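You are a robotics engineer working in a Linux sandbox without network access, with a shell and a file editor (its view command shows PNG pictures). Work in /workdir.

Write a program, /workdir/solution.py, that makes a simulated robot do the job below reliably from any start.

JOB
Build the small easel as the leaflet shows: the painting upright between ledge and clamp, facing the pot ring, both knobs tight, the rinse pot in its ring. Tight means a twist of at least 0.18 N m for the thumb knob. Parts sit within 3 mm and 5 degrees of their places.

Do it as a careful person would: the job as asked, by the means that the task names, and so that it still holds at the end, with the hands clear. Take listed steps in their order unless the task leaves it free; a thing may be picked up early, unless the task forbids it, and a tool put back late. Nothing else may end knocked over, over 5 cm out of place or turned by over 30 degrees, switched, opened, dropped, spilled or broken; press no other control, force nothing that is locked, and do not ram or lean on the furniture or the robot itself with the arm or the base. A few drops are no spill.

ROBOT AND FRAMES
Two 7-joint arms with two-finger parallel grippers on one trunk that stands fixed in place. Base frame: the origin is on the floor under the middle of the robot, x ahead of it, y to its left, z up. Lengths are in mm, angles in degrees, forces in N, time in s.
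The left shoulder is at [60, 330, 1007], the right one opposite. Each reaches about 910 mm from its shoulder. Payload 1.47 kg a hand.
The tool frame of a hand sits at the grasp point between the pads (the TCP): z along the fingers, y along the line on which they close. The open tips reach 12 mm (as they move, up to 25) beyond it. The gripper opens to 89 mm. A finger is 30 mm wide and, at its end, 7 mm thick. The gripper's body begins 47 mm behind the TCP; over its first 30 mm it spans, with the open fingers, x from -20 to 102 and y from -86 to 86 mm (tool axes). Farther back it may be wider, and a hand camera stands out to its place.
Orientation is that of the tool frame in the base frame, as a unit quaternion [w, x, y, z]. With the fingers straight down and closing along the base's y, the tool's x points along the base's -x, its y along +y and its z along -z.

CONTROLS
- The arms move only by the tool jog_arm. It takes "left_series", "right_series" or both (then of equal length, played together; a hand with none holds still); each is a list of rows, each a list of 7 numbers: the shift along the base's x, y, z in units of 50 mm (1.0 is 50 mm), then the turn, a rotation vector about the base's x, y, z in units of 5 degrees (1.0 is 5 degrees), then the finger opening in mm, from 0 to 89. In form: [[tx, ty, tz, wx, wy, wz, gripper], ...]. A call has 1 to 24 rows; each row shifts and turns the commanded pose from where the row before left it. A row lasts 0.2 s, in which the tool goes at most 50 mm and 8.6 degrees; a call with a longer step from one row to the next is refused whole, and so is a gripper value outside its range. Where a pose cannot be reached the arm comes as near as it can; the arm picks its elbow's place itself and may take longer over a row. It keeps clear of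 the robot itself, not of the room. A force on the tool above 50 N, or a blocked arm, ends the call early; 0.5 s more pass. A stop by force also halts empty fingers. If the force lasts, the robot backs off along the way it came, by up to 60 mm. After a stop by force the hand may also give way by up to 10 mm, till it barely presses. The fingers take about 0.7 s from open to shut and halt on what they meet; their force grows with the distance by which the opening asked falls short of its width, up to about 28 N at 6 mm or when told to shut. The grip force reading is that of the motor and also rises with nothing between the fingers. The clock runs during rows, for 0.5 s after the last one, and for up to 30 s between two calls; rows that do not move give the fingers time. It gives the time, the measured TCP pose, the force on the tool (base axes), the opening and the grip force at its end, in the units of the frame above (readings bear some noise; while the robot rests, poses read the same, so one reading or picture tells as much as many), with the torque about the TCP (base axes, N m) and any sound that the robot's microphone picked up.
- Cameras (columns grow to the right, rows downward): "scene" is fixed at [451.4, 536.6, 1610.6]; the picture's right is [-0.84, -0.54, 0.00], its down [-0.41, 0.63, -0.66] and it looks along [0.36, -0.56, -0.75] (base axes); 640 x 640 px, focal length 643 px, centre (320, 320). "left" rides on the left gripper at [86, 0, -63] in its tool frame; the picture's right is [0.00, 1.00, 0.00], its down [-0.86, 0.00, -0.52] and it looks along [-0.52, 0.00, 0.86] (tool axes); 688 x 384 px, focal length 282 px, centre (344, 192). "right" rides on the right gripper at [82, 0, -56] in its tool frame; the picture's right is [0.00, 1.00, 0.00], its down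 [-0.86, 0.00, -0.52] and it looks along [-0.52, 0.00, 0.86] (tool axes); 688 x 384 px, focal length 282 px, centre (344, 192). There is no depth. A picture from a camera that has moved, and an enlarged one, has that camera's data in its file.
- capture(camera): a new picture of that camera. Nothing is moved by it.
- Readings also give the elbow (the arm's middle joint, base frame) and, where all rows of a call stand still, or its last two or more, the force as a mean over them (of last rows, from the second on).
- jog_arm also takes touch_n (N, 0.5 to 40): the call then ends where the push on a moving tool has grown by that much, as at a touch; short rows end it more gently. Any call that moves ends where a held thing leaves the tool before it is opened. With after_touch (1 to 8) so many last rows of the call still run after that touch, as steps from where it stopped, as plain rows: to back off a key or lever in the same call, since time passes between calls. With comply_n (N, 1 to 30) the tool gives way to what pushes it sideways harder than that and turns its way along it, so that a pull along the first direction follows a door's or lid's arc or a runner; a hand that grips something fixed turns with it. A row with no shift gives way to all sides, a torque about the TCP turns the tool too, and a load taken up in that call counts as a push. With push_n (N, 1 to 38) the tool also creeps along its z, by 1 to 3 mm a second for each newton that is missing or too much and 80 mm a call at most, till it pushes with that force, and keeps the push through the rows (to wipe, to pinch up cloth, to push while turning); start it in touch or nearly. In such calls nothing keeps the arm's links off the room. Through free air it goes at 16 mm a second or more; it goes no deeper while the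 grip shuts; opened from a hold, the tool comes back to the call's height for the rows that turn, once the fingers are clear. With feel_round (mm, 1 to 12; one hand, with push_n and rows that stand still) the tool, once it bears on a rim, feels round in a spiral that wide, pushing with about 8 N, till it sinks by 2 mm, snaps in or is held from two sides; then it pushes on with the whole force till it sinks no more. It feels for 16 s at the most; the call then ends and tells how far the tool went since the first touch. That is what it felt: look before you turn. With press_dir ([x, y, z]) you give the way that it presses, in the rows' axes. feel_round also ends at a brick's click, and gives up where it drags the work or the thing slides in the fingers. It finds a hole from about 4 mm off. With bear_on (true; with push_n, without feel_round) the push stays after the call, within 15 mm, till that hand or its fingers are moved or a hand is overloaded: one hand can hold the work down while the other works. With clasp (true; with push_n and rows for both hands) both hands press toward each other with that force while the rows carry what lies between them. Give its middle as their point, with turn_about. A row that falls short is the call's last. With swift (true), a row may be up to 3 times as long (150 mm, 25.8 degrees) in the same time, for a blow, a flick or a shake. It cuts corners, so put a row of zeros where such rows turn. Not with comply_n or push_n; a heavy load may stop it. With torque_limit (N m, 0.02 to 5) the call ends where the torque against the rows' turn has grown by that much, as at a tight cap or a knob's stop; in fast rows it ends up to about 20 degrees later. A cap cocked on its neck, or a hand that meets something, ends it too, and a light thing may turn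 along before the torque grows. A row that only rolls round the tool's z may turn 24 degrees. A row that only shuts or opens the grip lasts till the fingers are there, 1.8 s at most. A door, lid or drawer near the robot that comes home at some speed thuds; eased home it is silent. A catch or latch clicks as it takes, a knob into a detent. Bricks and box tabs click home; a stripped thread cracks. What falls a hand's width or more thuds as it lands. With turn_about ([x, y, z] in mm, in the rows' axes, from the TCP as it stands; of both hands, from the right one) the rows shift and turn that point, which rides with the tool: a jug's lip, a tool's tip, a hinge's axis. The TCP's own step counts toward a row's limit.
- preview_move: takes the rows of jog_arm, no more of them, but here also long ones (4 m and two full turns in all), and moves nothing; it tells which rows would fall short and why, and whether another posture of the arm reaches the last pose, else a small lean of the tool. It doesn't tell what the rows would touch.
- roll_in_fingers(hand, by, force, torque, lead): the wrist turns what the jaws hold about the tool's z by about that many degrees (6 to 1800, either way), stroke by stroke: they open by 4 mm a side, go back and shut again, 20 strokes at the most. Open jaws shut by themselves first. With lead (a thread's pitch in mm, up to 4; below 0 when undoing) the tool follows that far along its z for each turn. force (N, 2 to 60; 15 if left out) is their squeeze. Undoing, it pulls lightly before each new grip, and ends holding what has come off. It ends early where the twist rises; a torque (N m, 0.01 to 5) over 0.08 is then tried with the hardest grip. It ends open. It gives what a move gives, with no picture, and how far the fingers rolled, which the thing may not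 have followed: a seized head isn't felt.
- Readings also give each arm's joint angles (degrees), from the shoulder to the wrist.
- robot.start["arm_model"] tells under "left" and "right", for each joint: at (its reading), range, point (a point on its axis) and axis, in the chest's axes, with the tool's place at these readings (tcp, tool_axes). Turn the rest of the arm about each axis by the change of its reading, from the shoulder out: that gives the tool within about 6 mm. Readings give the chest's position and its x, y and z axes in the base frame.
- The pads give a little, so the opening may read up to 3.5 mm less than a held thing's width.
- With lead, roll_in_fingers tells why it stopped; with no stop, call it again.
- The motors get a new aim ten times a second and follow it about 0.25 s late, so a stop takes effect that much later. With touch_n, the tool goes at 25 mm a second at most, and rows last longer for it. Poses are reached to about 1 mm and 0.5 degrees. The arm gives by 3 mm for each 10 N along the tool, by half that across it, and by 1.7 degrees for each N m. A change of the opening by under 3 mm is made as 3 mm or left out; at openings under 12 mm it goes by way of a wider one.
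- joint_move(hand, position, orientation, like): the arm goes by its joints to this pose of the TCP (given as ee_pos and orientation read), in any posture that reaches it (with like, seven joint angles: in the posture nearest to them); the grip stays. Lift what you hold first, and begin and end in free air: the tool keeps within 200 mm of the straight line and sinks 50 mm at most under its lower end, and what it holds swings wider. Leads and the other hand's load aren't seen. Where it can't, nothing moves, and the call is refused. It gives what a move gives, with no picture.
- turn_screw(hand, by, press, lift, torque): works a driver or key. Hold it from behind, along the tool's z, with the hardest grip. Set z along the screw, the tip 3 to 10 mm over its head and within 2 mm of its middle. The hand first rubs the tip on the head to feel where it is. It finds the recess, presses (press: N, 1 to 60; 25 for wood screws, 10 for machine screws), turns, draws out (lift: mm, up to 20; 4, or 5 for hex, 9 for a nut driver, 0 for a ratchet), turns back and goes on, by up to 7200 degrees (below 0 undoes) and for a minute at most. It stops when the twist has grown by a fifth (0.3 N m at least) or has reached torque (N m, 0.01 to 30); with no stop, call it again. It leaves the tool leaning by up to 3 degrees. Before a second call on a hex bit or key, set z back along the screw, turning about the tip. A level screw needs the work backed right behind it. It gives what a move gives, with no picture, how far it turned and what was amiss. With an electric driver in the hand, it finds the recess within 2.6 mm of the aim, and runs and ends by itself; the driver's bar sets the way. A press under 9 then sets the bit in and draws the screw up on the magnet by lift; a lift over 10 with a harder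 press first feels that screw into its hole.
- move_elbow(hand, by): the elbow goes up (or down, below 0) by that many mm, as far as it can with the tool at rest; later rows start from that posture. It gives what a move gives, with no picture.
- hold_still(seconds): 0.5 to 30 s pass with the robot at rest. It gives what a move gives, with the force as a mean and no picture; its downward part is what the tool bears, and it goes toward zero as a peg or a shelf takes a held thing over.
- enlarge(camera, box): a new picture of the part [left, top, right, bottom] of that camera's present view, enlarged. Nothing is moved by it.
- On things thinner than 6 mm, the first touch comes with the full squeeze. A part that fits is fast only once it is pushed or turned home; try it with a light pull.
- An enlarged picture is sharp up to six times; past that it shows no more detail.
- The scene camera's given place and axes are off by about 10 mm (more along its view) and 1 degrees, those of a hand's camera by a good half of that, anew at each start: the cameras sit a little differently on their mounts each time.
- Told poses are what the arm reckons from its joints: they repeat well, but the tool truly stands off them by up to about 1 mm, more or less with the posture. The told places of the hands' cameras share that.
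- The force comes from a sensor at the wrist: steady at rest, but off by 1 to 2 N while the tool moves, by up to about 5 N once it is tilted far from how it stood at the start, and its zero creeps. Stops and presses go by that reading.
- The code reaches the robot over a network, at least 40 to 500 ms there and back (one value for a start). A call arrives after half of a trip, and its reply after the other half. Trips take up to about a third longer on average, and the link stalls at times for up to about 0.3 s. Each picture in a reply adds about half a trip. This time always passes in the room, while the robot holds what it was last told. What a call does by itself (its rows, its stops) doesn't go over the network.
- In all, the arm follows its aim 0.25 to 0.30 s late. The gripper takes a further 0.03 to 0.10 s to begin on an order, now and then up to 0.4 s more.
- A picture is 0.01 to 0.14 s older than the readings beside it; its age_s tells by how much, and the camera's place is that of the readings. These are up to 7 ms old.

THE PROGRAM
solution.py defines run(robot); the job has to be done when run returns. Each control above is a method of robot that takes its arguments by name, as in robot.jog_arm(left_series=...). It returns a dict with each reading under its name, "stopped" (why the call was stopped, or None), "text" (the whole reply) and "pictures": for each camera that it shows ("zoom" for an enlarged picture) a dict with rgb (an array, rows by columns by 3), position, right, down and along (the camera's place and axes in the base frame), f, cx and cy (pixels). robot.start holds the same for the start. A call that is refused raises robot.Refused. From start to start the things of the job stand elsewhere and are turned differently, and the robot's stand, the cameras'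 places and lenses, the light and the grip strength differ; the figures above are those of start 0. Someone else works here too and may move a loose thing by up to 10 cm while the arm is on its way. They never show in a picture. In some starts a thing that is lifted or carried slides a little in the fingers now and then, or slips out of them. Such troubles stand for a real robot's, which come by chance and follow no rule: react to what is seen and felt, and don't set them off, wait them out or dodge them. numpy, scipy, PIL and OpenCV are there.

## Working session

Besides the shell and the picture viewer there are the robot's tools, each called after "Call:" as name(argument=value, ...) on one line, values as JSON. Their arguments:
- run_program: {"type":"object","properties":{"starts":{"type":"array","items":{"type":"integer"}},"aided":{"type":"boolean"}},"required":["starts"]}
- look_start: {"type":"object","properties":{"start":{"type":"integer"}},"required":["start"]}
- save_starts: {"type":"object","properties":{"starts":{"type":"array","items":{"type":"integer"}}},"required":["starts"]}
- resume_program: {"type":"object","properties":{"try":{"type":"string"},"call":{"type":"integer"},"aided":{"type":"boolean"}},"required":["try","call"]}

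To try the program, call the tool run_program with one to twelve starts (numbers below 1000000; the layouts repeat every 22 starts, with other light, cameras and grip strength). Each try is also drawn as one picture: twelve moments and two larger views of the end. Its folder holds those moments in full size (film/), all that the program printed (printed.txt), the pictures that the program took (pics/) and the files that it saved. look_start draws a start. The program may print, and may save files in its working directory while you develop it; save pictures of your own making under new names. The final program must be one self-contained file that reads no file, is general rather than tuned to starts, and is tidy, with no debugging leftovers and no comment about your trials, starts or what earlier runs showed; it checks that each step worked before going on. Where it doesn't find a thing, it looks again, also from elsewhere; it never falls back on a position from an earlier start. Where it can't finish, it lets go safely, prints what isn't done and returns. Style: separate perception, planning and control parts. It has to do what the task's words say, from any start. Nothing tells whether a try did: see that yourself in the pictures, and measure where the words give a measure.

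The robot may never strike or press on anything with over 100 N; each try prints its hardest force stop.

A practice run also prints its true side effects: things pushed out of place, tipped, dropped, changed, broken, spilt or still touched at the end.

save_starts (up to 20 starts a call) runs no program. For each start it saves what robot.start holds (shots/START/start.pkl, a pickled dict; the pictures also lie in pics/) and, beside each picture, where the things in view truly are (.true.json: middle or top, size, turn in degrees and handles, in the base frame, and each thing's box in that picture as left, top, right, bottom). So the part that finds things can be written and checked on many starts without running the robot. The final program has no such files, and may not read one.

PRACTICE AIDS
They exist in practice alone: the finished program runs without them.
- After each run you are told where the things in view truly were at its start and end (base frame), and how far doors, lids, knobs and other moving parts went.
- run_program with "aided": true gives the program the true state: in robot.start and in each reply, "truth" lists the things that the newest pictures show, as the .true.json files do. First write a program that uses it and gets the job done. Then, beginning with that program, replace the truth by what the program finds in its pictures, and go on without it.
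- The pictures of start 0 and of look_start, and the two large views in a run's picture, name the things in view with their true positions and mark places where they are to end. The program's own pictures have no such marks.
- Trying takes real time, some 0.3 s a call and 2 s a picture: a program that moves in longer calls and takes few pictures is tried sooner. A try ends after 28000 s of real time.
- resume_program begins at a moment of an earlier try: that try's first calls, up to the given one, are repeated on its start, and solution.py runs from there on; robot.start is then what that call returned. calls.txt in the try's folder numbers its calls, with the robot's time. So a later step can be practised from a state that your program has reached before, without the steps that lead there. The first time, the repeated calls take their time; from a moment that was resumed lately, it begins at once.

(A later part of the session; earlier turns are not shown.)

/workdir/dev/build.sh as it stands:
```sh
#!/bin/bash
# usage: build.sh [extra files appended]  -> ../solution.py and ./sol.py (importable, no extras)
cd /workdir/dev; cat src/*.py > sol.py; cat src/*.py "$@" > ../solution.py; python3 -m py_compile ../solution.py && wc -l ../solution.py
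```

```bash
cd /workdir/dev; cat src/70_job.py
```

```text
# ======================================================================================
# The job
# ======================================================================================
STEPS = [("mast", 0), ("mast", 1), ("spacer", 0), ("spacer", 1), ("ledge", 0), ("painting", 0),
         ("clamp", 0), ("rail", 0), ("knob", 0), ("knob", 1), ("pot", 0)]
KNOB_TORQUE = .27       # N m
KNOB_TRAVEL = 1800      # a knob turns at least this far down its stud
HOME = 4.5              # a part that touches down within this height of its seat is in it
ATTEMPTS = 8


class Job:
    """Builds the easel step by step, checks each step, and tries again where one goes wrong."""

    def __init__(self, robot):
        self.control = Control(robot)
        self.world, self.planner = self.control.world, self.control.planner
        self.eyes = Eyes(self.control)
        self.tight = set()      # the numbers of the knobs that are
        self.easel_spot = np.full(3, np.inf)    # where the base was last put

    def pick(self, move):
        """Takes hold of a part on the table; gives the pose to lift it to."""
        arm, thing, control = move.arm, move.thing, self.control
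        opening = move.hook or move.grasp.width + OPEN_TO_PICK
        control.go(arm, move.pick.postures[0], self.planner.route_balls(arm, move.pick))
        control.grip(arm, opening)
        planned = thing.T
        self.eyes.before_pick(arm, thing)
        if max(apart(planned @ move.grasp.T, thing.T @ move.grasp.T)) > 9:
            raise Trouble(f"the {thing.kind} lies elsewhere")
        above, *down, grasp, _, lifted = thing.T @ inv(planned) @ move.pick.poses
        descent = down[:3] if move.hook else [down[0], grasp]
        control.glide(arm, *descent, touch_n=8)
        there = apart(arm.T, descent[-1])[0] < 4 and self.eyes.between_fingers(arm, thing)
        if there and move.hook:
            control.glide(arm, *down[3:], grasp, pace=4)
            thing.T = grasp @ inv(move.grasp.T)
        if not (there and control.close_on(arm, thing, move.grasp)):
            self.planner.missed.append(grasp)
            control.grip(arm, opening)
            if there and move.hook:     # lets the painting settle back with its stand
                control.glide(arm, *down[:1:-1], pace=4)
                thing.T = planned
            control.glide(arm, above, pace=8)
            raise Trouble(f"the {thing.kind} could not be gripped")
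        return lifted

    def lower(self, arm, seat, touch=6., pace=20.):
        """Lowers a held part toward its seat till it touches; gives how high above it that is."""
        self.control.glide(arm, moved(seat.T @ inv(arm.in_hand), -8 * seat.up), pace=pace, touch_n=touch)
        middle = arm.held.shape.middle
        return (apply(arm.held.T, middle) - apply(seat.T, middle)) @ seat.up

    def withdraw(self, move):
        """Opens the hand and takes it away from a seat."""
        arm, opening = move.arm, OPEN_TO_PICK if move.seat.on_table else OPEN_TO_LEAVE
        self.control.release(arm, move.grasp.width + opening)
        self.control.glide(arm, moved(arm.T, move.place.out), pace=12)

    def put_down(self, move):
        """Sets a held part on the table."""
        arm = move.arm
        self.control.go(arm, move.place.postures[0], self.planner.route_balls(arm, move.place))
        self.control.glide(arm, moved(move.seat.T @ inv(arm.in_hand), Z * 30), pace=10)
        self.lower(arm, move.seat)
        self.withdraw(move)
        move.thing.T = move.seat.T

    def empty_hand(self, arm):
        """Sets what a hand holds on a free part of the table."""
        move = self.planner.putting_down(arm)
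        if not move:
            raise Trouble(f"no room to put the {arm.held.kind} down")
        self.put_down(move)

    def place_base(self):
        """Brings the base where both arms reach all along the masts; tells whether it is there.

        It is carried if it is bare and within reach, and else dragged.
        """
        base = self.world.one("base")
        places = self.planner.working_places(base)[:40:8]
        bare = len(self.world.going_with(base)) == 1
        carry = bare and first_of(self.planner.direct_move(base, Seat(T), enough=30) for T in places)
        move = carry or places and self.planner.towing(base, places[0])
        if not move:
            raise Trouble("the base cannot be reached")
        lifted = self.pick(move)
        if carry:
            self.control.glide(move.arm, lifted, pace=8)
            self.put_down(move)
        else:
            self.control.glide(move.arm, move.place.poses[-3], pace=4)
            self.withdraw(move)
        self.settle_base()
        self.eyes.find_base([self.eyes.whole(move.arm.name), self.eyes.whole("scene")])
        distance, angle = apart(base.T, move.seat.T if carry else places[0])
        return distance < 12 and (angle < 12 or not bare)

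    def settle_base(self):
        """Notes that the base has been let go of, and so lies flat on the table."""
        base = self.world.one("base")
        self.world.carry(base, flat(base.T))
        base.place = 0

    def fetch_easel(self):
        """Puts the easel in a working place, unless it is still where it was put."""
        base = self.world.one("base")
        if norm(base.middle - self.easel_spot) > 20:
            self.persist(self.place_base)
            self.easel_spot = base.middle

    def line_up(self, arm, seat_now):
        """Brings a held part exactly over its seat, which may have shifted; gives that seat."""
        for _ in range(3):
            if not self.eyes.before_placing(arm, entry_of(arm.held, seat_now())):
                raise Trouble(f"the {arm.held.kind} is not seen in the hand")
            seat = seat_now()
            above = moved(seat.T @ inv(arm.in_hand), seat.way[0])
            change = max(apart(arm.T, above))
            if change > 25:
                raise Trouble(f"the {arm.held.kind} is far from where it should be")
            self.control.glide(arm, above, pace=6)
            if change < 3.5:
                break
        return seat

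    def feel_for_stud(self, arm, seat):
        """Sets a knob on its stud here and there till the stud enters it; tells whether it did."""
        def height_at(spot):
            aim = Seat(seat.T @ shift(*spot), seat.way)
            self.control.glide(arm, moved(arm.T, seat.up * 4),
                               moved(aim.T @ inv(arm.in_hand), seat.way[-1]), pace=4)
            return self.lower(arm, aim, touch=4, pace=1.5)
        on_tip = height_at(X * 3.5)
        spots = grid((-2.5, -2.5), (2.6, 2.6), .25, 0)
        chance = np.exp(-(spots ** 2).sum(1) / 2)
        for _ in range(12):
            if height_at(spots[chance.argmax()]) < on_tip - 1.5:
                return True
            landed = apply(inv(seat.T), arm.held.T[:3, 3]) * [1, 1, 0]
            chance *= 1 - .8 * np.exp(-(norm(spots - landed, axis=1) / .7) ** 4)
        return False

    def start_thread(self, arm, seat, unloaded):
        """Turns a knob onto its stud under a light push; tells, by a pull, whether the thread has caught.

        `unloaded` is the force reading with the knob in the air.
        """
        def screw(angle, **options):
            self.control.rows(arm, [np.r_[0, 0, 0, -angle / 24 * seat.up, 0]] * 24, **options,
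                              turn_about=(arm.held.T[:3, 3] - arm.T[:3, 3]).tolist())
        screw(165, push_n=4)
        down, pulls = arm.T, [0]
        while len(pulls) < 7 and pulls[-1] < 4.5:       # the loose mast may come up with the knob
            self.control.rows(arm, [np.r_[1.2 * seat.up, 0, 0, 0, 0]])
            pulls.append((unloaded - arm.force) @ seat.up)
        if np.mean(pulls[-2:]) < .7:
            screw(-195)
            return False
        self.control.glide(arm, moved(down, -2 * seat.up), pace=1.5, touch_n=6)
        return True

    def level(self, arm, seat):
        """Sets a held part square to the masts at the height of its higher end; gives that height."""
        holes = np.outer((-MAST_X, MAST_X), X)
        height = ((apply(arm.held.T, holes) - apply(seat.T, holes)) @ seat.up).max() + 1
        self.control.glide(arm, moved(seat.T @ inv(arm.in_hand), seat.up * height), pace=3, touch_n=12)
        return height

    def work_down(self, arm, seat, height):
        """Rocks and presses a part that binds on its way; drawing it back would lift its guide."""
        in_hand, middle = arm.in_hand, pose(apply(arm.in_hand, arm.held.shape.middle))
        for rock in (0, 3, -3, 6, -6):
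            if height > HOME:
                arm.in_hand = middle @ turn(Y, rock) @ inv(middle) @ in_hand
                self.control.glide(arm, moved(seat.T @ inv(arm.in_hand), seat.up * height), pace=3)
                height = self.lower(arm, seat, 12)

    def insert(self, arm, seat_now):
        """Lines a held part up with its seat and lowers it home."""
        kind, control = arm.held.kind, self.control
        for attempt in range(4):
            seat = self.line_up(arm, seat_now)
            way = [moved(seat.T @ inv(arm.in_hand), v) for v in seat.way]
            control.glide(arm, way[-1], pace=6)
            if kind == "knob":
                unloaded = arm.force
                if self.feel_for_stud(arm, seat) and self.start_thread(arm, seat, unloaded):
                    return None
            else:
                height, entered = self.lower(arm, seat), max(seat.guided, HOME)
                if height > HOME and kind in BRIDGES:   # with one end caught it tips in the fingers
                    self.eyes.before_placing(arm, arm.held.middle)
                    height = self.level(arm, seat)
                if height > entered and attempt > 1 and kind != "painting":
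                    control.rows(arm, [np.zeros(7)] * 8, push_n=8, feel_round=4,
                                 press_dir=(-seat.up).tolist())
                    height = self.lower(arm, seat)
                if height <= entered:
                    return self.work_down(arm, seat, height)
            control.glide(arm, moved(arm.T, seat.up * 4), *way[::-1], pace=8)
        raise Trouble(f"the {kind} does not go into its place")

    def tighten(self, arm, travel):
        """Screws a knob down; tells whether the twist rose, and not before it had turned that far."""
        arm.held = None
        for _ in range(6):
            reply = self.control.call("roll_in_fingers", hand=arm.name, by=1080, lead=1, torque=KNOB_TORQUE)
            travel -= reply["fingers rolled"]
            if reply["stopped"] and ("twist" not in reply["stopped"] or travel <= 0):
                return "twist" in reply["stopped"]
        return False

    def press_down(self, arm, seat):
        """Presses on a knob with shut fingers, since screwing can draw its mast up a little."""
        self.control.glide(arm, moved(arm.T, seat.up * 22), pace=10, gap=arm.gap)
        self.control.grip(arm, 0)
        self.control.glide(arm, moved(arm.T, -seat.up * 22), pace=2, touch_n=7)
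        self.control.glide(arm, moved(arm.T, seat.up * 6), pace=6)

    def leave(self, move, number, travel=0):
        """Finishes a part that is down in its seat, lets go of it and looks how it sits."""
        arm, thing = move.arm, move.thing
        if thing.kind == "knob" and self.tighten(arm, travel):
            self.tight.add(number)
            self.press_down(arm, move.seat)
        self.withdraw(move)
        thing.T, thing.place = seat_for(self.world, thing.kind, number).T, number
        if not self.eyes.after_placing(arm, thing):
            self.world.things.remove(thing)
            raise Trouble(f"the {thing.kind} is not seen in its place")

    def bring(self, kind, number):
        """Brings a part into its seat, or nearer to that."""
        world, control = self.world, self.control
        seat, move = seat_for(world, kind, number), None
        for arm in world.arms.values():
            if arm.held:    # a painting is safer in the hand than on its edge
                move = self.planner.placing(arm, seat) if kind == "painting" else None
                move or self.empty_hand(arm)
        if not move:
            self.fetch_easel()
            seat = seat_for(world, kind, number)
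        loose = [thing for thing in world.all(kind) if not thing.mounted]
        if not loose:
            raise Trouble(f"no {kind} is to be seen")
        move = move or self.planner.next_move(loose, seat)
        arm = move.arm
        if not move.seat.on_table:
            lookout = self.planner.watching(move)
            control.go(world.arms[OTHER[arm.name]], REST if lookout is None else lookout)
        if move.pick:
            control.glide(arm, self.pick(move), pace=10)
        if move.seat.on_table:
            return self.put_down(move)
        control.go(arm, move.place.postures[0], self.planner.route_balls(arm, move.place))
        self.insert(arm, lambda: seat_for(world, kind, number).turned(inv(seat.T) @ move.seat.T))
        return self.leave(move, number, KNOB_TRAVEL)

    def adjust(self, thing):
        """Takes hold of a mounted part again and sets it right, if a hand can get at it."""
        number, control = thing.place, self.control
        move = self.planner.adjusting(thing, seat_for(self.world, thing.kind, number))
        if not move:
            return
        arm, lookout = move.arm, self.planner.watching(move)
        control.go(self.world.arms[OTHER[arm.name]], REST if lookout is None else lookout)
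        control.grip(arm, move.grasp.width + OPEN_TO_LEAVE)
        control.go(arm, move.pick.postures[-1], self.planner.route_balls(arm, move.pick))
        control.glide(arm, thing.T @ move.grasp.T, touch_n=8)
        if not control.close_on(arm, thing, move.grasp):
            self.withdraw(move)
            self.world.things.remove(thing)
            raise Trouble(f"the {thing.kind} could not be gripped again")
        if thing.kind in BRIDGES:
            self.level(arm, move.seat)
        if thing.kind != "knob":
            control.glide(arm, moved(arm.T, move.seat.way[0]), pace=3)
            control.glide(arm, moved(move.seat.T @ inv(arm.in_hand), move.seat.way[0]), pace=5, touch_n=10)
            self.lower(arm, move.seat)
        self.leave(move, number)

    def offset(self, thing):
        """How a mounted part's middle is shifted and turned from its seat, in the seat's axes."""
        seat, middle = seat_for(self.world, thing.kind, thing.place), pose(thing.shape.middle)
        return step_between(np.eye(4), inv(seat.T @ middle) @ thing.T @ middle)

    def is_home(self, thing):
        """Whether a mounted part is all the way down and, if it is a knob, tight."""
        return self.offset(thing)[2] < HOME and (thing.kind != "knob" or thing.place in self.tight)

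    def is_right(self, kind, number):
        """Whether a step's part sits as the job asks."""
        thing = self.world.seated(kind, number)
        if not (thing and self.is_home(thing)):
            return False
        off = self.offset(thing)
        return norm(off[:3]) < 3 and norm(off[3:5 if thing.shape.round else 6]) < 5

    def nudge(self, seat, spot, way, slants, beyond, touch):
        """Pushes gently with shut fingers; spot and way are given in a seat's axes."""
        control, way = self.control, seat.T[:3, :3] @ unit(way)
        found = self.planner.nudging(apply(seat.T, spot), way, slants)
        if found:
            arm, route = found
            before, on = route.poses
            control.grip(arm, 0)
            control.go(arm, route.postures[0], self.planner.route_balls(arm, route, 0))
            control.glide(arm, moved(on, -8 * way), pace=10)
            control.glide(arm, moved(on, beyond * way), pace=1, touch_n=touch)
            control.glide(arm, moved(arm.T, -4 * way), pace=1)
            control.glide(arm, before, pace=10)

    def square_up(self):
        """Pushes the painting to the middle and back on the masts, and levels the clamp on it."""
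        painting, clamp = self.world.seated("painting", 0), self.world.seated("clamp", 0)

        def faults():
            aside = self.offset(painting)[0]
            return np.sign(aside) * (abs(aside) > 1.7), clamp and abs(self.offset(clamp)[3]) > 3.2
        for attempt in range(4):
            if not (painting and any(faults())):
                break
            self.eyes.inspect([painting] + [clamp] * bool(clamp))
            (side, tipped), seat = faults(), seat_for(self.world, "painting", 0)
            if side and attempt < 2:
                self.nudge(seat, (side * 90, 0, 60), -side * X, (40, 55, 70), attempt * .7, 6)
            elif tipped and attempt < 3:
                self.nudge(seat, (0, -7, 100), Y, (25, 40, 55), 2.5, 2.5)
                self.nudge(seat_for(self.world, "clamp", 0), (0, -31.7, 20), Y - Z, (0,), 3, 4)
        return True

    def look_over(self):
        """Looks at the whole easel, and forgets the parts that are not in their places."""
        parts = [thing for thing in self.world.things if thing.mounted and thing.kind != "base"]
        for thing in self.eyes.inspect(parts):
            self.world.things.remove(thing)
        return True

    def mount(self, kind, number):
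        """Does one step of the leaflet, or a part of it; tells whether the next step can follow."""
        thing = self.world.seated(kind, number)
        if not thing:
            self.bring(kind, number)
        elif not self.is_home(thing):
            self.adjust(thing)
        thing = self.world.seated(kind, number)
        return thing and self.is_home(thing)

    def recover(self, kind=None, number=None):
        """After a trouble: gets the hands clear, and finds the parts that were lost."""
        near = None
        for arm in self.world.arms.values():
            thing = arm.held
            towed = thing and thing.kind == "base" and thing.T[2, 3] < TABLE_Z + 3
            if arm.lost_hold() or towed:
                self.control.release(arm, arm.held_gap + OPEN_TO_LEAVE)
                if thing.kind == "base":
                    self.settle_base()
                    self.eyes.base_lost = True
                else:
                    near = thing.middle
                    self.world.things.remove(thing)
            away = self.planner.escape(arm)
            if away is not None:
                self.control.glide(arm, moved(arm.T, away), touch_n=10)
            if arm.held and arm.held.kind == "base":
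                self.empty_hand(arm)
                self.settle_base()
        if self.eyes.base_lost:
            self.eyes.find_base(self.eyes.look_about(self.world.one("base").middle))
        if any(kind in kinds for kinds in self.world.missing()) and not self.world.seated(kind, number):
            self.tight.discard(number if kind == "knob" else None)
            self.eyes.find_on_easel(kind, number)
        self.eyes.find_missing(near)

    def persist(self, step, *arguments):
        """Repeats a step till it is done; tells whether it was."""
        troubled = False
        for _ in range(ATTEMPTS):
            try:
                if troubled:
                    self.recover(*arguments)
                troubled = False
                if step(*arguments):
                    return True
            except (Trouble, ValueError, LookupError) as trouble:
                print("Trouble:", trouble)
                troubled = True
        return False

    def build(self):
        """Does the steps in their order, then checks them all; gives those that are not done."""
        self.fetch_easel()
        for k, step in enumerate(STEPS):
            if not self.persist(self.mount, *step):
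                return STEPS[k:]
            self.persist(self.square_up)
        self.persist(self.look_over)
        for step in STEPS:
            self.persist(self.mount, *step)
        self.persist(self.square_up)
        return [step for step in STEPS if not self.is_right(*step)]

    def clear_hands(self):
        """Sets down whatever the hands still hold and takes them away from the work."""
        for arm in self.world.arms.values():
            if arm.held:
                self.empty_hand(arm)
        for arm in self.world.arms.values():
            if not self.control.travel(arm, PARKED):
                self.control.go(arm, REST)
        return True

    def run(self):
        try:
            self.eyes.survey()
            left = self.build()
        except Trouble as trouble:
            print("Trouble:", trouble)
            left = STEPS
        clear = self.persist(self.clear_hands)
        if left or not clear:
            print("Not done:", ", ".join([kind for kind, _ in left] + ["hands clear"] * (not clear)))
        else:
            print("The easel is built.")


def run(robot):
    Job(robot).run()
```

```bash
cd /workdir/dev; cat t49.py; echo ------; cat t59.py; echo ------; cat o_drop.py; echo -----; cat dbg.py; echo ----; cat rp.py
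```

```text
# survey replay: joint errors, time, memory
import rp,sys,resource,os
from rp import *
np.set_printoptions(precision=1)
mem=lambda: resource.getrusage(0).ru_maxrss//1024
for run in sys.argv[1:]:
    rec=load(run); R=Replay(rec,0); j=Job(R); e=j.eyes; W=j.world; m0=mem()
    def travel(arm,goal):
        while rec[0][R.n+1][0]=='joint_move': j.control.call('joint_move')
        return True
    j.control.travel=travel; e.find_missing=lambda: None
    t=time.process_time()
    try: e.survey()
    except AssertionError as x: print(run,'replay differs',x); continue
    t=time.process_time()-t
    st=[x for x in rec[1] if x[1]=='place_base'][0][3]
    R.n=0; j.control.note(R.start); v=e.whole('scene',e.first_pictures['scene']); ms=[on_table(Thing(x.kind,x.T),.01,.01) for x in W.things]; fit([v],ms,reaches=(1,))
    print(run,'cpu %.0f mem %d'%(t,mem()),'missing',W.missing(),'leaflet',len(W.all('leaflet')),'scene',step_between(np.eye(4),W.lens_errors['scene']),'was',step_between(np.eye(4),st['world']['lens_errors']['scene']),'sup %.2f'%(sum(m.support*m.seen for m in ms)/sum(m.seen for m in ms)))
    print('   ',' '.join('%s %.1f/%.0f'%(t.kind[:3],*min([apart(t.T@S,T) for k,T,p in st['things'] if k==t.kind for S in t.shape.same] or [(99,99)])) for t in W.things),flush=True)
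------
# propped mast in 037_start108, from the saved pictures and the end truth
from rp import *
import json
def put(kind,c,yaw):
    s=SHAPES[kind]; T=turn(Z,yaw+90*(kind=='mast'))@s.rests[0]; T=moved(T,np.r_[np.array(c[:2])-apply(T,s.middle)[:2],TABLE_Z+8*(kind=='painting')]); return Thing(kind,T)
W=World({}); W.robot_screens=lambda c:([],np.zeros((0,4)))
W.things=[put('base',(605,-93),20),put('spacer',(566,217),-76),put('spacer',(671,300),-109),put('ledge',(679,133),4),put('painting',(866,-436),-94),put('clamp',(713,-352),13),put('rail',(627,-470),-14),put('pot',(741,246),0),put('knob',(681,206),0),put('knob',(746,312),0)]
m=Thing('mast',seat_for(W,'mast',0).T); m.place=0; W.things.append(m)
def view(name):
    d='/workdir/runs/037_start108/pics/'+name; p=json.load(open(d+'.json')); p['rgb']=cv2.imread(d+'.png')[...,::-1]; cam=name[4:].replace('zoom','scene')
    v=View(p,cam,W); c=v.measure_table()
    if c is not None: v.table_colour=W.table_colours[cam]=c
    v.first=inv(misplacement([v],W.things)[0])@v.first; return v
view('128_scene')
for names,spots in((['113_left','116_right','118_zoom'],grid((490,-150),(890,250))),(['120_left','122_right','125_left','127_right','128_scene'],grid(*TABLE_AREA))):
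    vs=[view(n) for n in names]; t=time.process_time(); fs=finds(vs,'mast',spots,W.things,ANY_WAY)
    print('cpu %.1f'%(time.process_time()-t))
    for f in fs: print('%.2f q%.2f s%.2f'%f[:3],f.thing.middle,f.thing.T[:3,2].round(2).tolist(),f.thing.propped)
montage([draw(v,[fs[0].thing]) for v in vs[:4]],2,'/tmp/a.png')
import resource; print(resource.getrusage(0).ru_maxrss//1024)
------
# practice only: lets go of chosen parts in mid-carry, to try the recovery
def main(j):
    R,c,W=j.control.robot,j.control,j.world
    rng=np.random.default_rng(int(abs(sum(R.start['right_ee_pos'])*10)))
    todo=list(rng.choice(['base','mast','spacer','ledge','clamp','rail','knob','pot'],5,replace=False)); R.say('#> drops',todo)
    swing=c.swing
    def drop_swing(arm,q):
        if arm.held and arm.held.kind in todo and rng.random()<.65:
            mid=arm.q+(q-arm.q)*rng.uniform(.2,.9); p=apply(arm.forward(mid)[0]@arm.in_hand,arm.held.shape.middle)
            if p[0]>W.table_edge+60:
                todo.remove(arm.held.kind); swing(arm,mid); R.say('#> DROP',arm.held.kind,p)
                for g in(min(89,arm.held_gap+20),0): R.jog_arm(**{arm.name+'_series':[[0]*6+[g]]})
        return swing(arm,q)
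    c.swing=drop_swing
    fm=j.eyes.find_missing
    def find_missing(near=None):
        m=W.missing(); old=list(W.things); fm(near)
        if m:
            for t in W.things:
                if t not in old: R.say('#> found',versus(R,t),'rest',t.shape.rest_like(t.T))
            r=R.capture(camera='scene'); R.say('#> truth',*['%s %s tilt %s;'%(t['name'],t['centre'],t.get('tilt')) for t in flat_truth(r['truth']) if any(KIND.get(t['name']) in k for k in m)])
    j.eyes.find_missing=find_missing
    j.run()
OPT['main']=main
-----


# ---------------- dev wrapper ----------------
import pickle, os, time, traceback, builtins
np.set_printoptions(precision=1, suppress=True, linewidth=200)
KIND={'easel base':'base','easel mast':'mast','spacer block':'spacer','canvas ledge':'ledge','balloon painting':'painting','canvas clamp':'clamp','head rail':'rail','rinse pot':'pot','thumb knob':'knob','canvas stand':'stand'}
OPT={}
def flat_truth(tr):
    if isinstance(tr,dict):
        if 'things' in tr: return tr['things']
        return [t for v in tr.values() for t in flat_truth(v)]
    return list(tr or [])
class Rec:
    def __init__(s,robot,n=0):
        s.r=robot; s.start=robot.start; s.Refused=robot.Refused; s.n=n; s.log=open('log.txt','w'); s.f=open('rec.pkl','wb'); s.truth=[]; s.t=0
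        s.keep('start',{},robot.start)
    def keep(s,name,k,r):
        d={a:b for a,b in r.items() if a!='pictures'}; d['pictures']={c:{a:(b if a!='rgb' else np.shape(b)) for a,b in p.items()} for c,p in (r.get('pictures') or {}).items()}
        pickle.dump(('call',s.n,name,k,d),s.f); s.f.flush()
        if r.get('pictures') and r.get('truth'):
            new=flat_truth(r['truth']); s.truth=[(s.n,t) for t in new]+[(n,t) for n,t in s.truth if n>s.n-3]
    def say(s,*a): builtins.print(*a,file=s.log); s.log.flush()
    def __getattr__(s,name):
        def call(**k):
            if name=='roll_in_fingers' and OPT.get('skip_roll'): return {'stopped':'skipped twist','text':'','fingers rolled':2200}
            try: r=getattr(s.r,name)(**k)
            except s.Refused as e: s.say('  REFUSED',name,np.array(k.get('like',0)),np.array(k.get('position',0)),str(e)[:200]); raise
            s.n+=1; s.keep(name,k,r); s.t=r.get('time',s.t)
            h=k.get('hand') or ('left' if 'left_series' in k else 'right')
            a={a:(b if not a.endswith('series') else (len(b),np.round(np.sum(b,0)*[50,50,50,5,5,5,1/len(b)],1).tolist())) for a,b in k.items() if a not in('like','orientation','position','press_dir')}
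            if name in('capture','enlarge'): s.say(' ',s.n,name,k['camera']); return r
            extra=[l[:260] for l in r['text'].split('\n') if not l.startswith(('left_','right_','time','chest','stopped')) and 'joints allow' not in l and l.strip()][:4]
            s.say(' ',s.n,name[:5],h[0],*[b if x.endswith('series') else f'{x}={b}' for x,b in a.items() if x!='hand'],np.array(k['like']).round() if 'like' in k else '','dq%.0f'%np.abs(np.array(k['like'])-r[h+'_joint angles']).max() if 'like' in k else '','t=%.0f'%s.t,'p',r.get(h+'_ee_pos'),'F',r.get(h+'_wrist_force'),'g',r.get(h+'_finger_gap'),('STOP '+r['stopped'][:110]) if r['stopped'] else '',extra or '')
            return r
        return call
def state_of(j):
    w=j.world
    return dict(arms={h:{k:(v if k!='held' else None) for k,v in a.__dict__.items()} for h,a in w.arms.items()},things=[(t.kind,t.T.copy(),t.place) for t in w.things],
        held={h:(w.things.index(a.held) if a.held in w.things else None) for h,a in w.arms.items()},world={k:v for k,v in w.__dict__.items() if k not in('arms','things')},gaps=dict(j.control.asked_gap),tight=set(j.tight),used=j.eyes.used,
        first={c:{**p,'rgb':np.shape(p['rgb'])} for c,p in j.eyes.first_pictures.items()})
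def job_from(st,robot):
    w=World({}); w.__dict__.update(st['world'])
    for h,d in st['arms'].items():
        a=Arm.__new__(Arm); a.joint_errors=np.zeros(7); a.told=(d['q'],d['T']); a.__dict__.update(d); w.arms[h]=a
    for k,T,p in st['things']:
        t=Thing(k,T.copy()); t.place=p; w.things.append(t)
    for h,i in st['held'].items(): w.arms[h].held=None if i is None else w.things[i]
    c=Control.__new__(Control); c.robot=robot; c.world=w; c.planner=Planner(w); c.asked_gap=dict(st['gaps'])
    e=Eyes.__new__(Eyes); e.control,e.world,e.planner,e.used=c,w,c.planner,st['used']; e.base_lost=False; e.first_pictures={k:{**p,'rgb':np.zeros(p['rgb'],np.uint8)} for k,p in st['first'].items()}
    j=Job.__new__(Job); j.control,j.world,j.planner,j.eyes=c,w,c.planner,e; j.tight=set(st.get('tight',())); j.easel_spot=w.one('base').middle if w.things else np.full(3,np.inf)
    return j
def versus(R,t):
    ts=[x for n,x in R.truth if KIND.get(x['name'])==t.kind]
    if not ts: return '%s %s'%(t.kind,t.middle)
    x=min(ts,key=lambda x:norm(np.array(x['centre'])-t.middle)); k=2 if t.kind=='mast' and abs(t.T[2,2])<.5 else 0
    return '%s %s err %s yaw %.1f/%s tilt %.1f/%s'%(t.kind,t.middle,t.middle-x['centre'],yaw_of(t.T[:,k])-90*(k==2),x['yaw'],np.degrees(np.arccos(min(1,abs(t.T[2,2])))),x.get('tilt'))
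def instrument(j,R):
    global print, fit
    def print(*a): builtins.print(*a); R.say('!!',*a,traceback.format_exc() if isinstance(a[-1],Exception) and not isinstance(a[-1],Trouble) else '')
    plain=fit; last=[]
    def fit(views,models,*a,**k):
        plain(views,models,*a,**k); last[:]=models
    def enc(a):
        return ('things',[j.world.things.index(x) for x in a]) if isinstance(a,list) else ('arm',a.name) if isinstance(a,Arm) else ('thing',j.world.things.index(a)) if isinstance(a,Thing) and a in j.world.things else ('val',a)
    def wrap(obj,name,after=None,snap=True):
        f=getattr(obj,name)
        def g(*a,**k):
            if snap: pickle.dump(('state',R.n,name,[enc(x) for x in a],state_of(j)),R.f); R.f.flush()
            t=time.process_time()
            if name in('mount','place_base','recover','find_missing','adjust'): R.say('==',name,*[x for x in a],'call',R.n,'t=%.0f'%R.t)
            r=f(*a,**k)
            if after: R.say('#',name,after(r,*a),'cpu %.1f'%(time.process_time()-t))
            return r
        setattr(obj,name,g)
    sup=lambda: ' '.join('%s:%.2f/%d'%(m.thing.kind[:3],m.support,m.seen) for m in last)
    W=j.world
    offs=lambda: ' '.join('%s%s'%(t.kind[:3],j.offset(t)) for t in W.things if t.mounted and t.kind in('painting','clamp'))
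    tr=lambda: ' '.join(versus(R,t) for t in W.things if t.mounted and t.kind in('painting','clamp'))
    wrap(j.eyes,'survey',lambda r:'edge %s '%W.table_edge+' '.join('%s %s'%(c,step_between(np.eye(4),E)) for c,E in W.lens_errors.items())+' dq '+' '.join(str(a.joint_errors.round(2).tolist()) for a in W.arms.values())+''.join('\n#    %s'%versus(R,t) for t in W.things))
    wrap(j.eyes,'find_missing',lambda r,*a:W.missing())
    wrap(j.eyes,'before_pick',lambda r,arm,t:versus(R,t))
    wrap(j.eyes,'before_placing',lambda r,arm,p:versus(R,arm.held)+' | '+sup())
    wrap(j.eyes,'after_placing',lambda r,arm,t:'%s %s | %s | %d %s'%(r,versus(R,t),sup(),0,offs()))
    wrap(j.eyes,'between_fingers',lambda r,arm,t:'%s %s'%(r,sup()))
    wrap(j.eyes,'find_on_easel',lambda r,k,n:'%s %s %s'%(k,n,W.seated(k,n) and versus(R,W.seated(k,n))))
    wrap(j.eyes,'inspect',lambda r,a:'%s | %s | %s\n#    %s'%([t.kind for t in r],sup(),offs(),tr()))
    wrap(j,'level',lambda r,*a:r,False); wrap(j,'nudge',lambda r,*a:a[1:],False); wrap(j,'work_down',lambda r,*a:a[2],False)
    wrap(j.eyes,'find_stud',lambda r,t,v:versus(R,t),False)
    wrap(j,'adjust',lambda r,t:t.kind); wrap(j,'feel_for_stud',lambda r,*a:r,False); wrap(j,'tighten',lambda r,*a:r,False); wrap(j,'start_thread',lambda r,*a:r,False)
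    wrap(j,'mount'); wrap(j,'place_base',lambda r:'%s %s'%(r,versus(R,W.one('base')))); wrap(j,'recover')
    wrap(j,'lower',lambda r,arm,seat,*a:'height %.1f lateral %s'%(r,apply(inv(seat.T),arm.held.T[:3,3])[:2]),False)
    wrap(j.planner,'next_move',lambda m,*a:'%s %s cost %.1f table %s hook %s toolz %s -> %s'%(m.arm.name,m.thing.middle,m.cost,m.seat.on_table,m.hook,m.pick.poses[0][:3,2].round(2).tolist(),m.place.poses[0][:3,2].round(2).tolist()),False)
def run(robot):
    if 'resume' in OPT:
        n,st=pickle.load(open(OPT['resume'],'rb')); R=Rec(robot,n); j=job_from(st,R); j.control.note(robot.start); j.eyes.survey=lambda: None
    else: R=Rec(robot); j=Job(R)
    instrument(j,R)
    try: (OPT.get('main') or Job.run)(j)
    except Exception:
        R.say(traceback.format_exc()); builtins.print(traceback.format_exc()[-500:])
    import resource; R.say('END t=%.0f cpu %.0f mem %d'%(R.t,time.process_time(),resource.getrusage(0).ru_maxrss//1024))
----
# replay of recorded tries
import sys,glob,pickle,numpy as np,cv2,time
sys.path.insert(0,'/workdir/dev')
exec(open('/workdir/dev/sol.py').read()+open('/workdir/dev/dbg.py').read())
def load(run):
    d=glob.glob(f'/workdir/runs/{run}')[0]; f=open(d+'/rec.pkl','rb'); calls={}; states=[]
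    while True:
        try: x=pickle.load(f)
        except Exception: break
        if x[0]=='call': calls[x[1]]=x[2:]
        else: states.append(x[1:])
    files=sorted(glob.glob(d+'/pics/*.png')); later=[p for p in files if not p.split('/')[-1].startswith('000')]
    need=[(n,c) for n in sorted(calls) if n>min(calls) for c in calls[n][2]['pictures']]
    later=later[-len(need):] if len(later)>len(need) and min(calls)>0 else later
    paths=dict(zip(need,later)); paths.update({(0,c):f'{d}/pics/000_{c}.png' for c in('scene','left','right')})
    return calls,states,paths
class Replay:
    class Refused(Exception): pass
    def __init__(s,rec,n): s.calls,_,s.paths=rec; s.n=n; s.truth=[]; s.start=s.reply(n) if n==0 else s.calls[n][2]
    def reply(s,n):
        r=dict(s.calls[n][2]); r['pictures']={c:{**p,'rgb':cv2.imread(s.paths[n,c])[...,::-1]} for c,p in r['pictures'].items()}
        if r['pictures'] and r.get('truth'): s.truth=[(n,t) for t in flat_truth(r['truth'])]+[(k,t) for k,t in s.truth if k>n-3]
        return r
    def __getattr__(s,name):
        def call(**k):
            s.n+=1; assert s.calls[s.n][0]==name,(s.n,s.calls[s.n][0],name); return s.reply(s.n)
        return call
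def at(rec,name,n):
    """job, robot and arguments at the entry of a recorded method"""
    n,_,args,st=min((x for x in rec[1] if x[1]==name),key=lambda x:abs(x[0]-n))
    R=Replay(rec,n); j=job_from(pickle.loads(pickle.dumps(st)),R)
    return j,R,[j.world.arms[v] if k=='arm' else j.world.things[v] if k=='thing' else [j.world.things[i] for i in v] if k=='things' else v for k,v in args]
def spy(j):
    views=[]; w,c=j.eyes.whole,j.eyes.close_up
    def keep(f):
        def g(*a):
            v=f(*a)
            if v not in views: views.append(v)
            return v
        return g
    j.eyes.whole,j.eyes.close_up=keep(w),keep(c); return views
def draw(v,things,scale=1):
    im=cv2.resize(v.rgb.astype(np.uint8),None,fx=scale,fy=scale,interpolation=cv2.INTER_CUBIC)
    for t in things:
        scr=[b for o in things if o is not t for b in solids_of(o.shape,o.T)]
        seen=in_sight(v,t.shape,t.T,scr)
        for u in v.project(outline(t.shape.edges[seen],t.T,v.T[:3,3])[0])[0]:
            u=(u+.5)*scale; cv2.circle(im,(int(u[0]),int(u[1])),1,(0,255,0),-1)
    return im
def montage(ims,n,path,size=None):
    if size: ims=[cv2.resize(i,(int(i.shape[1]*size/i.shape[0]),size),interpolation=cv2.INTER_AREA) for i in ims]
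    rows=[np.hstack([np.pad(i,((0,max(x.shape[0] for x in ims[k:k+n])-i.shape[0]),(0,0),(0,0))) for i in ims[k:k+n]]) for k in range(0,len(ims),n)]
    W=max(r.shape[1] for r in rows); cv2.imwrite(path,np.vstack([np.pad(r,((0,0),(0,W-r.shape[1]),(0,0))) for r in rows])[...,::-1])
def pics(rec,ns,path='/tmp/a.png',n=3,size=384): montage([cv2.imread(p)[...,::-1] for (k,c),p in rec[2].items() if k in ns],n,path,size)
def save_state(rec,name,n,path='/workdir/dev/st.pkl'):
    n,_,args,st=min((x for x in rec[1] if x[1]==name),key=lambda x:abs(x[0]-n)); pickle.dump((n,st),open(path,'wb')); return n
```

```bash
cd /workdir/dev; export OMP_NUM_THREADS=1 OPENBLAS_NUM_THREADS=1; ./build.sh dbg.py; (python3 t49.py 034_start87 034_start88 034_start89 034_start90 034_start91 034_start92 034_start93 034_start94 > /tmp/r1.txt 2>&1 &) ; timeout 560 python3 t49.py 035_start78 035_start80 035_start81 035_start83 035_start84 035_start85 035_start86 035_start93 > /tmp/r2.txt 2>&1; cat /tmp/r1.txt /tmp/r2.txt
```

```text
2848 ../solution.py
034_start87 cpu 82 mem 372 missing [] leaflet 1 scene [11.6 -0.5 -8.3 -0.1 -0.5  0.9] was [11.7 -0.5 -8.3 -0.1 -0.5  0.9] sup 0.93
    bas 0.0/0 lea 0.0/0 cla 0.0/0 led 0.0/0 pai 0.0/0 sta 0.0/0 pot 0.0/0 mas 0.0/0 rai 0.0/0 mas 0.0/0 spa 0.0/0 kno 0.0/4 spa 0.0/0 kno 0.0/10
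034_start88 cpu 81 mem 387 missing [] leaflet 1 scene [-0.2 -4.8 -9.9 -0.1 -0.5 -0.7] was [-0.2 -4.8 -9.9 -0.1 -0.5 -0.7] sup 0.91
    bas 0.0/0 lea 0.0/0 cla 0.0/0 led 0.0/0 pai 0.0/0 sta 0.0/0 mas 0.0/0 rai 0.0/0 pot 0.0/0 mas 0.0/0 spa 0.0/0 kno 0.1/7 spa 0.0/0 kno 0.0/0
034_start89 cpu 83 mem 387 missing [] leaflet 1 scene [-3.9  9.  -9.1 -0.5  0.1 -1. ] was [-4.   9.1 -9.1 -0.5  0.1 -1. ] sup 0.87
    bas 0.0/0 lea 0.0/0 cla 0.0/0 led 0.0/0 pai 0.0/0 sta 0.0/0 mas 0.0/0 rai 0.0/0 pot 0.0/0 mas 0.0/0 spa 0.0/0 kno 0.0/0 kno 0.1/1 spa 0.0/0
034_start90 cpu 82 mem 387 missing [] leaflet 1 scene [-8.2  1.4  8.8  0.6  0.4 -0.6] was [-8.2  1.5  8.8  0.6  0.4 -0.6] sup 0.93
    bas 0.0/0 lea 0.0/0 led 0.0/0 cla 0.0/0 pai 0.0/0 sta 0.0/0 rai 0.0/0 mas 0.0/0 pot 0.0/0 mas 0.0/0 spa 0.0/0 kno 0.0/0 spa 0.0/0 kno 0.0/2
034_start91 cpu 78 mem 387 missing [] leaflet 1 scene [-6.8 -1.2  0.7  0.3 -0.2 -1.1] was [-6.8 -1.3  0.6  0.3 -0.2 -1.1] sup 0.87
    bas 0.0/0 lea 0.0/0 cla 0.0/0 led 0.0/0 pai 0.0/0 sta 0.0/0 mas 0.0/0 rai 0.0/0 pot 0.0/0 mas 0.0/0 kno 0.0/0 spa 0.0/0 spa 0.0/0 kno 0.0/4
034_start92 cpu 78 mem 388 missing [] leaflet 1 scene [-0.3  3.9 -3.9  0.2  1.1 -0.1] was [-0.2  3.8 -3.9  0.2  1.1 -0.1] sup 0.86
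    bas 0.0/0 lea 0.0/0 cla 0.0/0 led 0.0/0 pai 0.0/0 sta 0.0/0 rai 0.0/0 mas 0.0/0 pot 0.0/0 mas 0.0/0 spa 0.0/0 kno 0.0/0 spa 0.1/0 kno 0.1/10
035_start78 cpu 84 mem 379 missing [] leaflet 1 scene [ -9.4  -2.7 -16.9   0.7  -0.5  -0.2] was [ -9.4  -2.7 -16.9   0.7  -0.5  -0.2] sup 0.89
    bas 0.0/0 lea 0.0/0 cla 0.0/0 led 0.0/0 pai 0.0/0 sta 0.0/0 rai 0.0/0 mas 0.0/0 pot 0.0/0 mas 0.0/0 kno 0.0/0 spa 0.0/0 kno 0.0/5 spa 0.0/0
035_start80 cpu 82 mem 397 missing [] leaflet 1 scene [ 1.5 -2.5 -4.5  0.8 -0.1  0.5] was [ 1.5 -2.5 -4.5  0.8 -0.1  0.5] sup 0.91
    bas 0.0/0 lea 0.0/0 led 0.0/0 cla 0.0/0 pai 0.0/0 sta 0.0/0 mas 0.0/0 rai 0.0/0 pot 0.0/0 mas 0.0/0 spa 0.0/0 kno 0.1/6 spa 0.0/0 kno 0.1/10
035_start81 cpu 83 mem 399 missing [] leaflet 1 scene [ -2.  -10.7   9.4  -0.4   0.8  -0.1] was [ -2.  -10.7   9.3  -0.4   0.8  -0.1] sup 0.91
    bas 0.0/0 lea 0.0/0 cla 0.0/0 led 0.0/0 pai 0.0/0 sta 0.0/0 rai 0.0/0 mas 0.0/0 pot 0.0/3 mas 0.0/0 spa 0.0/0 kno 0.0/9 spa 0.0/0 kno 0.0/0
035_start83 cpu 84 mem 400 missing [] leaflet 1 scene [  0.3 -11.  -17.4  -0.3   1.1  -0.3] was [  0.3 -11.  -17.4  -0.3   1.1  -0.3] sup 0.93
    bas 0.0/0 lea 0.0/0 cla 0.0/0 led 0.0/0 pai 0.0/0 sta 0.0/0 mas 0.0/0 rai 0.0/0 pot 0.0/5 mas 0.0/0 spa 0.0/0 kno 0.0/0 kno 0.0/0 spa 0.0/0
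035_start84 cpu 77 mem 400 missing [] leaflet 1 scene [-1.5 -6.4 10.3 -0.7 -1.  -1. ] was [-1.5 -6.5 10.3 -0.7 -1.  -1. ] sup 0.94
    bas 0.0/0 lea 0.0/0 cla 0.0/0 led 0.0/0 pai 0.0/0 sta 0.0/0 mas 0.0/0 rai 0.0/0 pot 0.0/0 mas 0.0/0 spa 0.0/0 kno 0.0/0 kno 0.1/0 spa 0.0/0
035_start85 cpu 79 mem 400 missing [] leaflet 1 scene [  2.7  -0.4 -18.8  -0.2  -0.2  -0.5] was [  2.7  -0.4 -18.7  -0.2  -0.2  -0.5] sup 0.93
    bas 0.0/0 lea 0.0/0 cla 0.0/0 led 0.0/0 pai 0.0/0 sta 0.0/0 rai 0.0/0 mas 0.0/0 pot 0.0/0 mas 0.0/0 spa 0.0/0 kno 0.1/8 spa 0.0/0 kno 0.1/11
```

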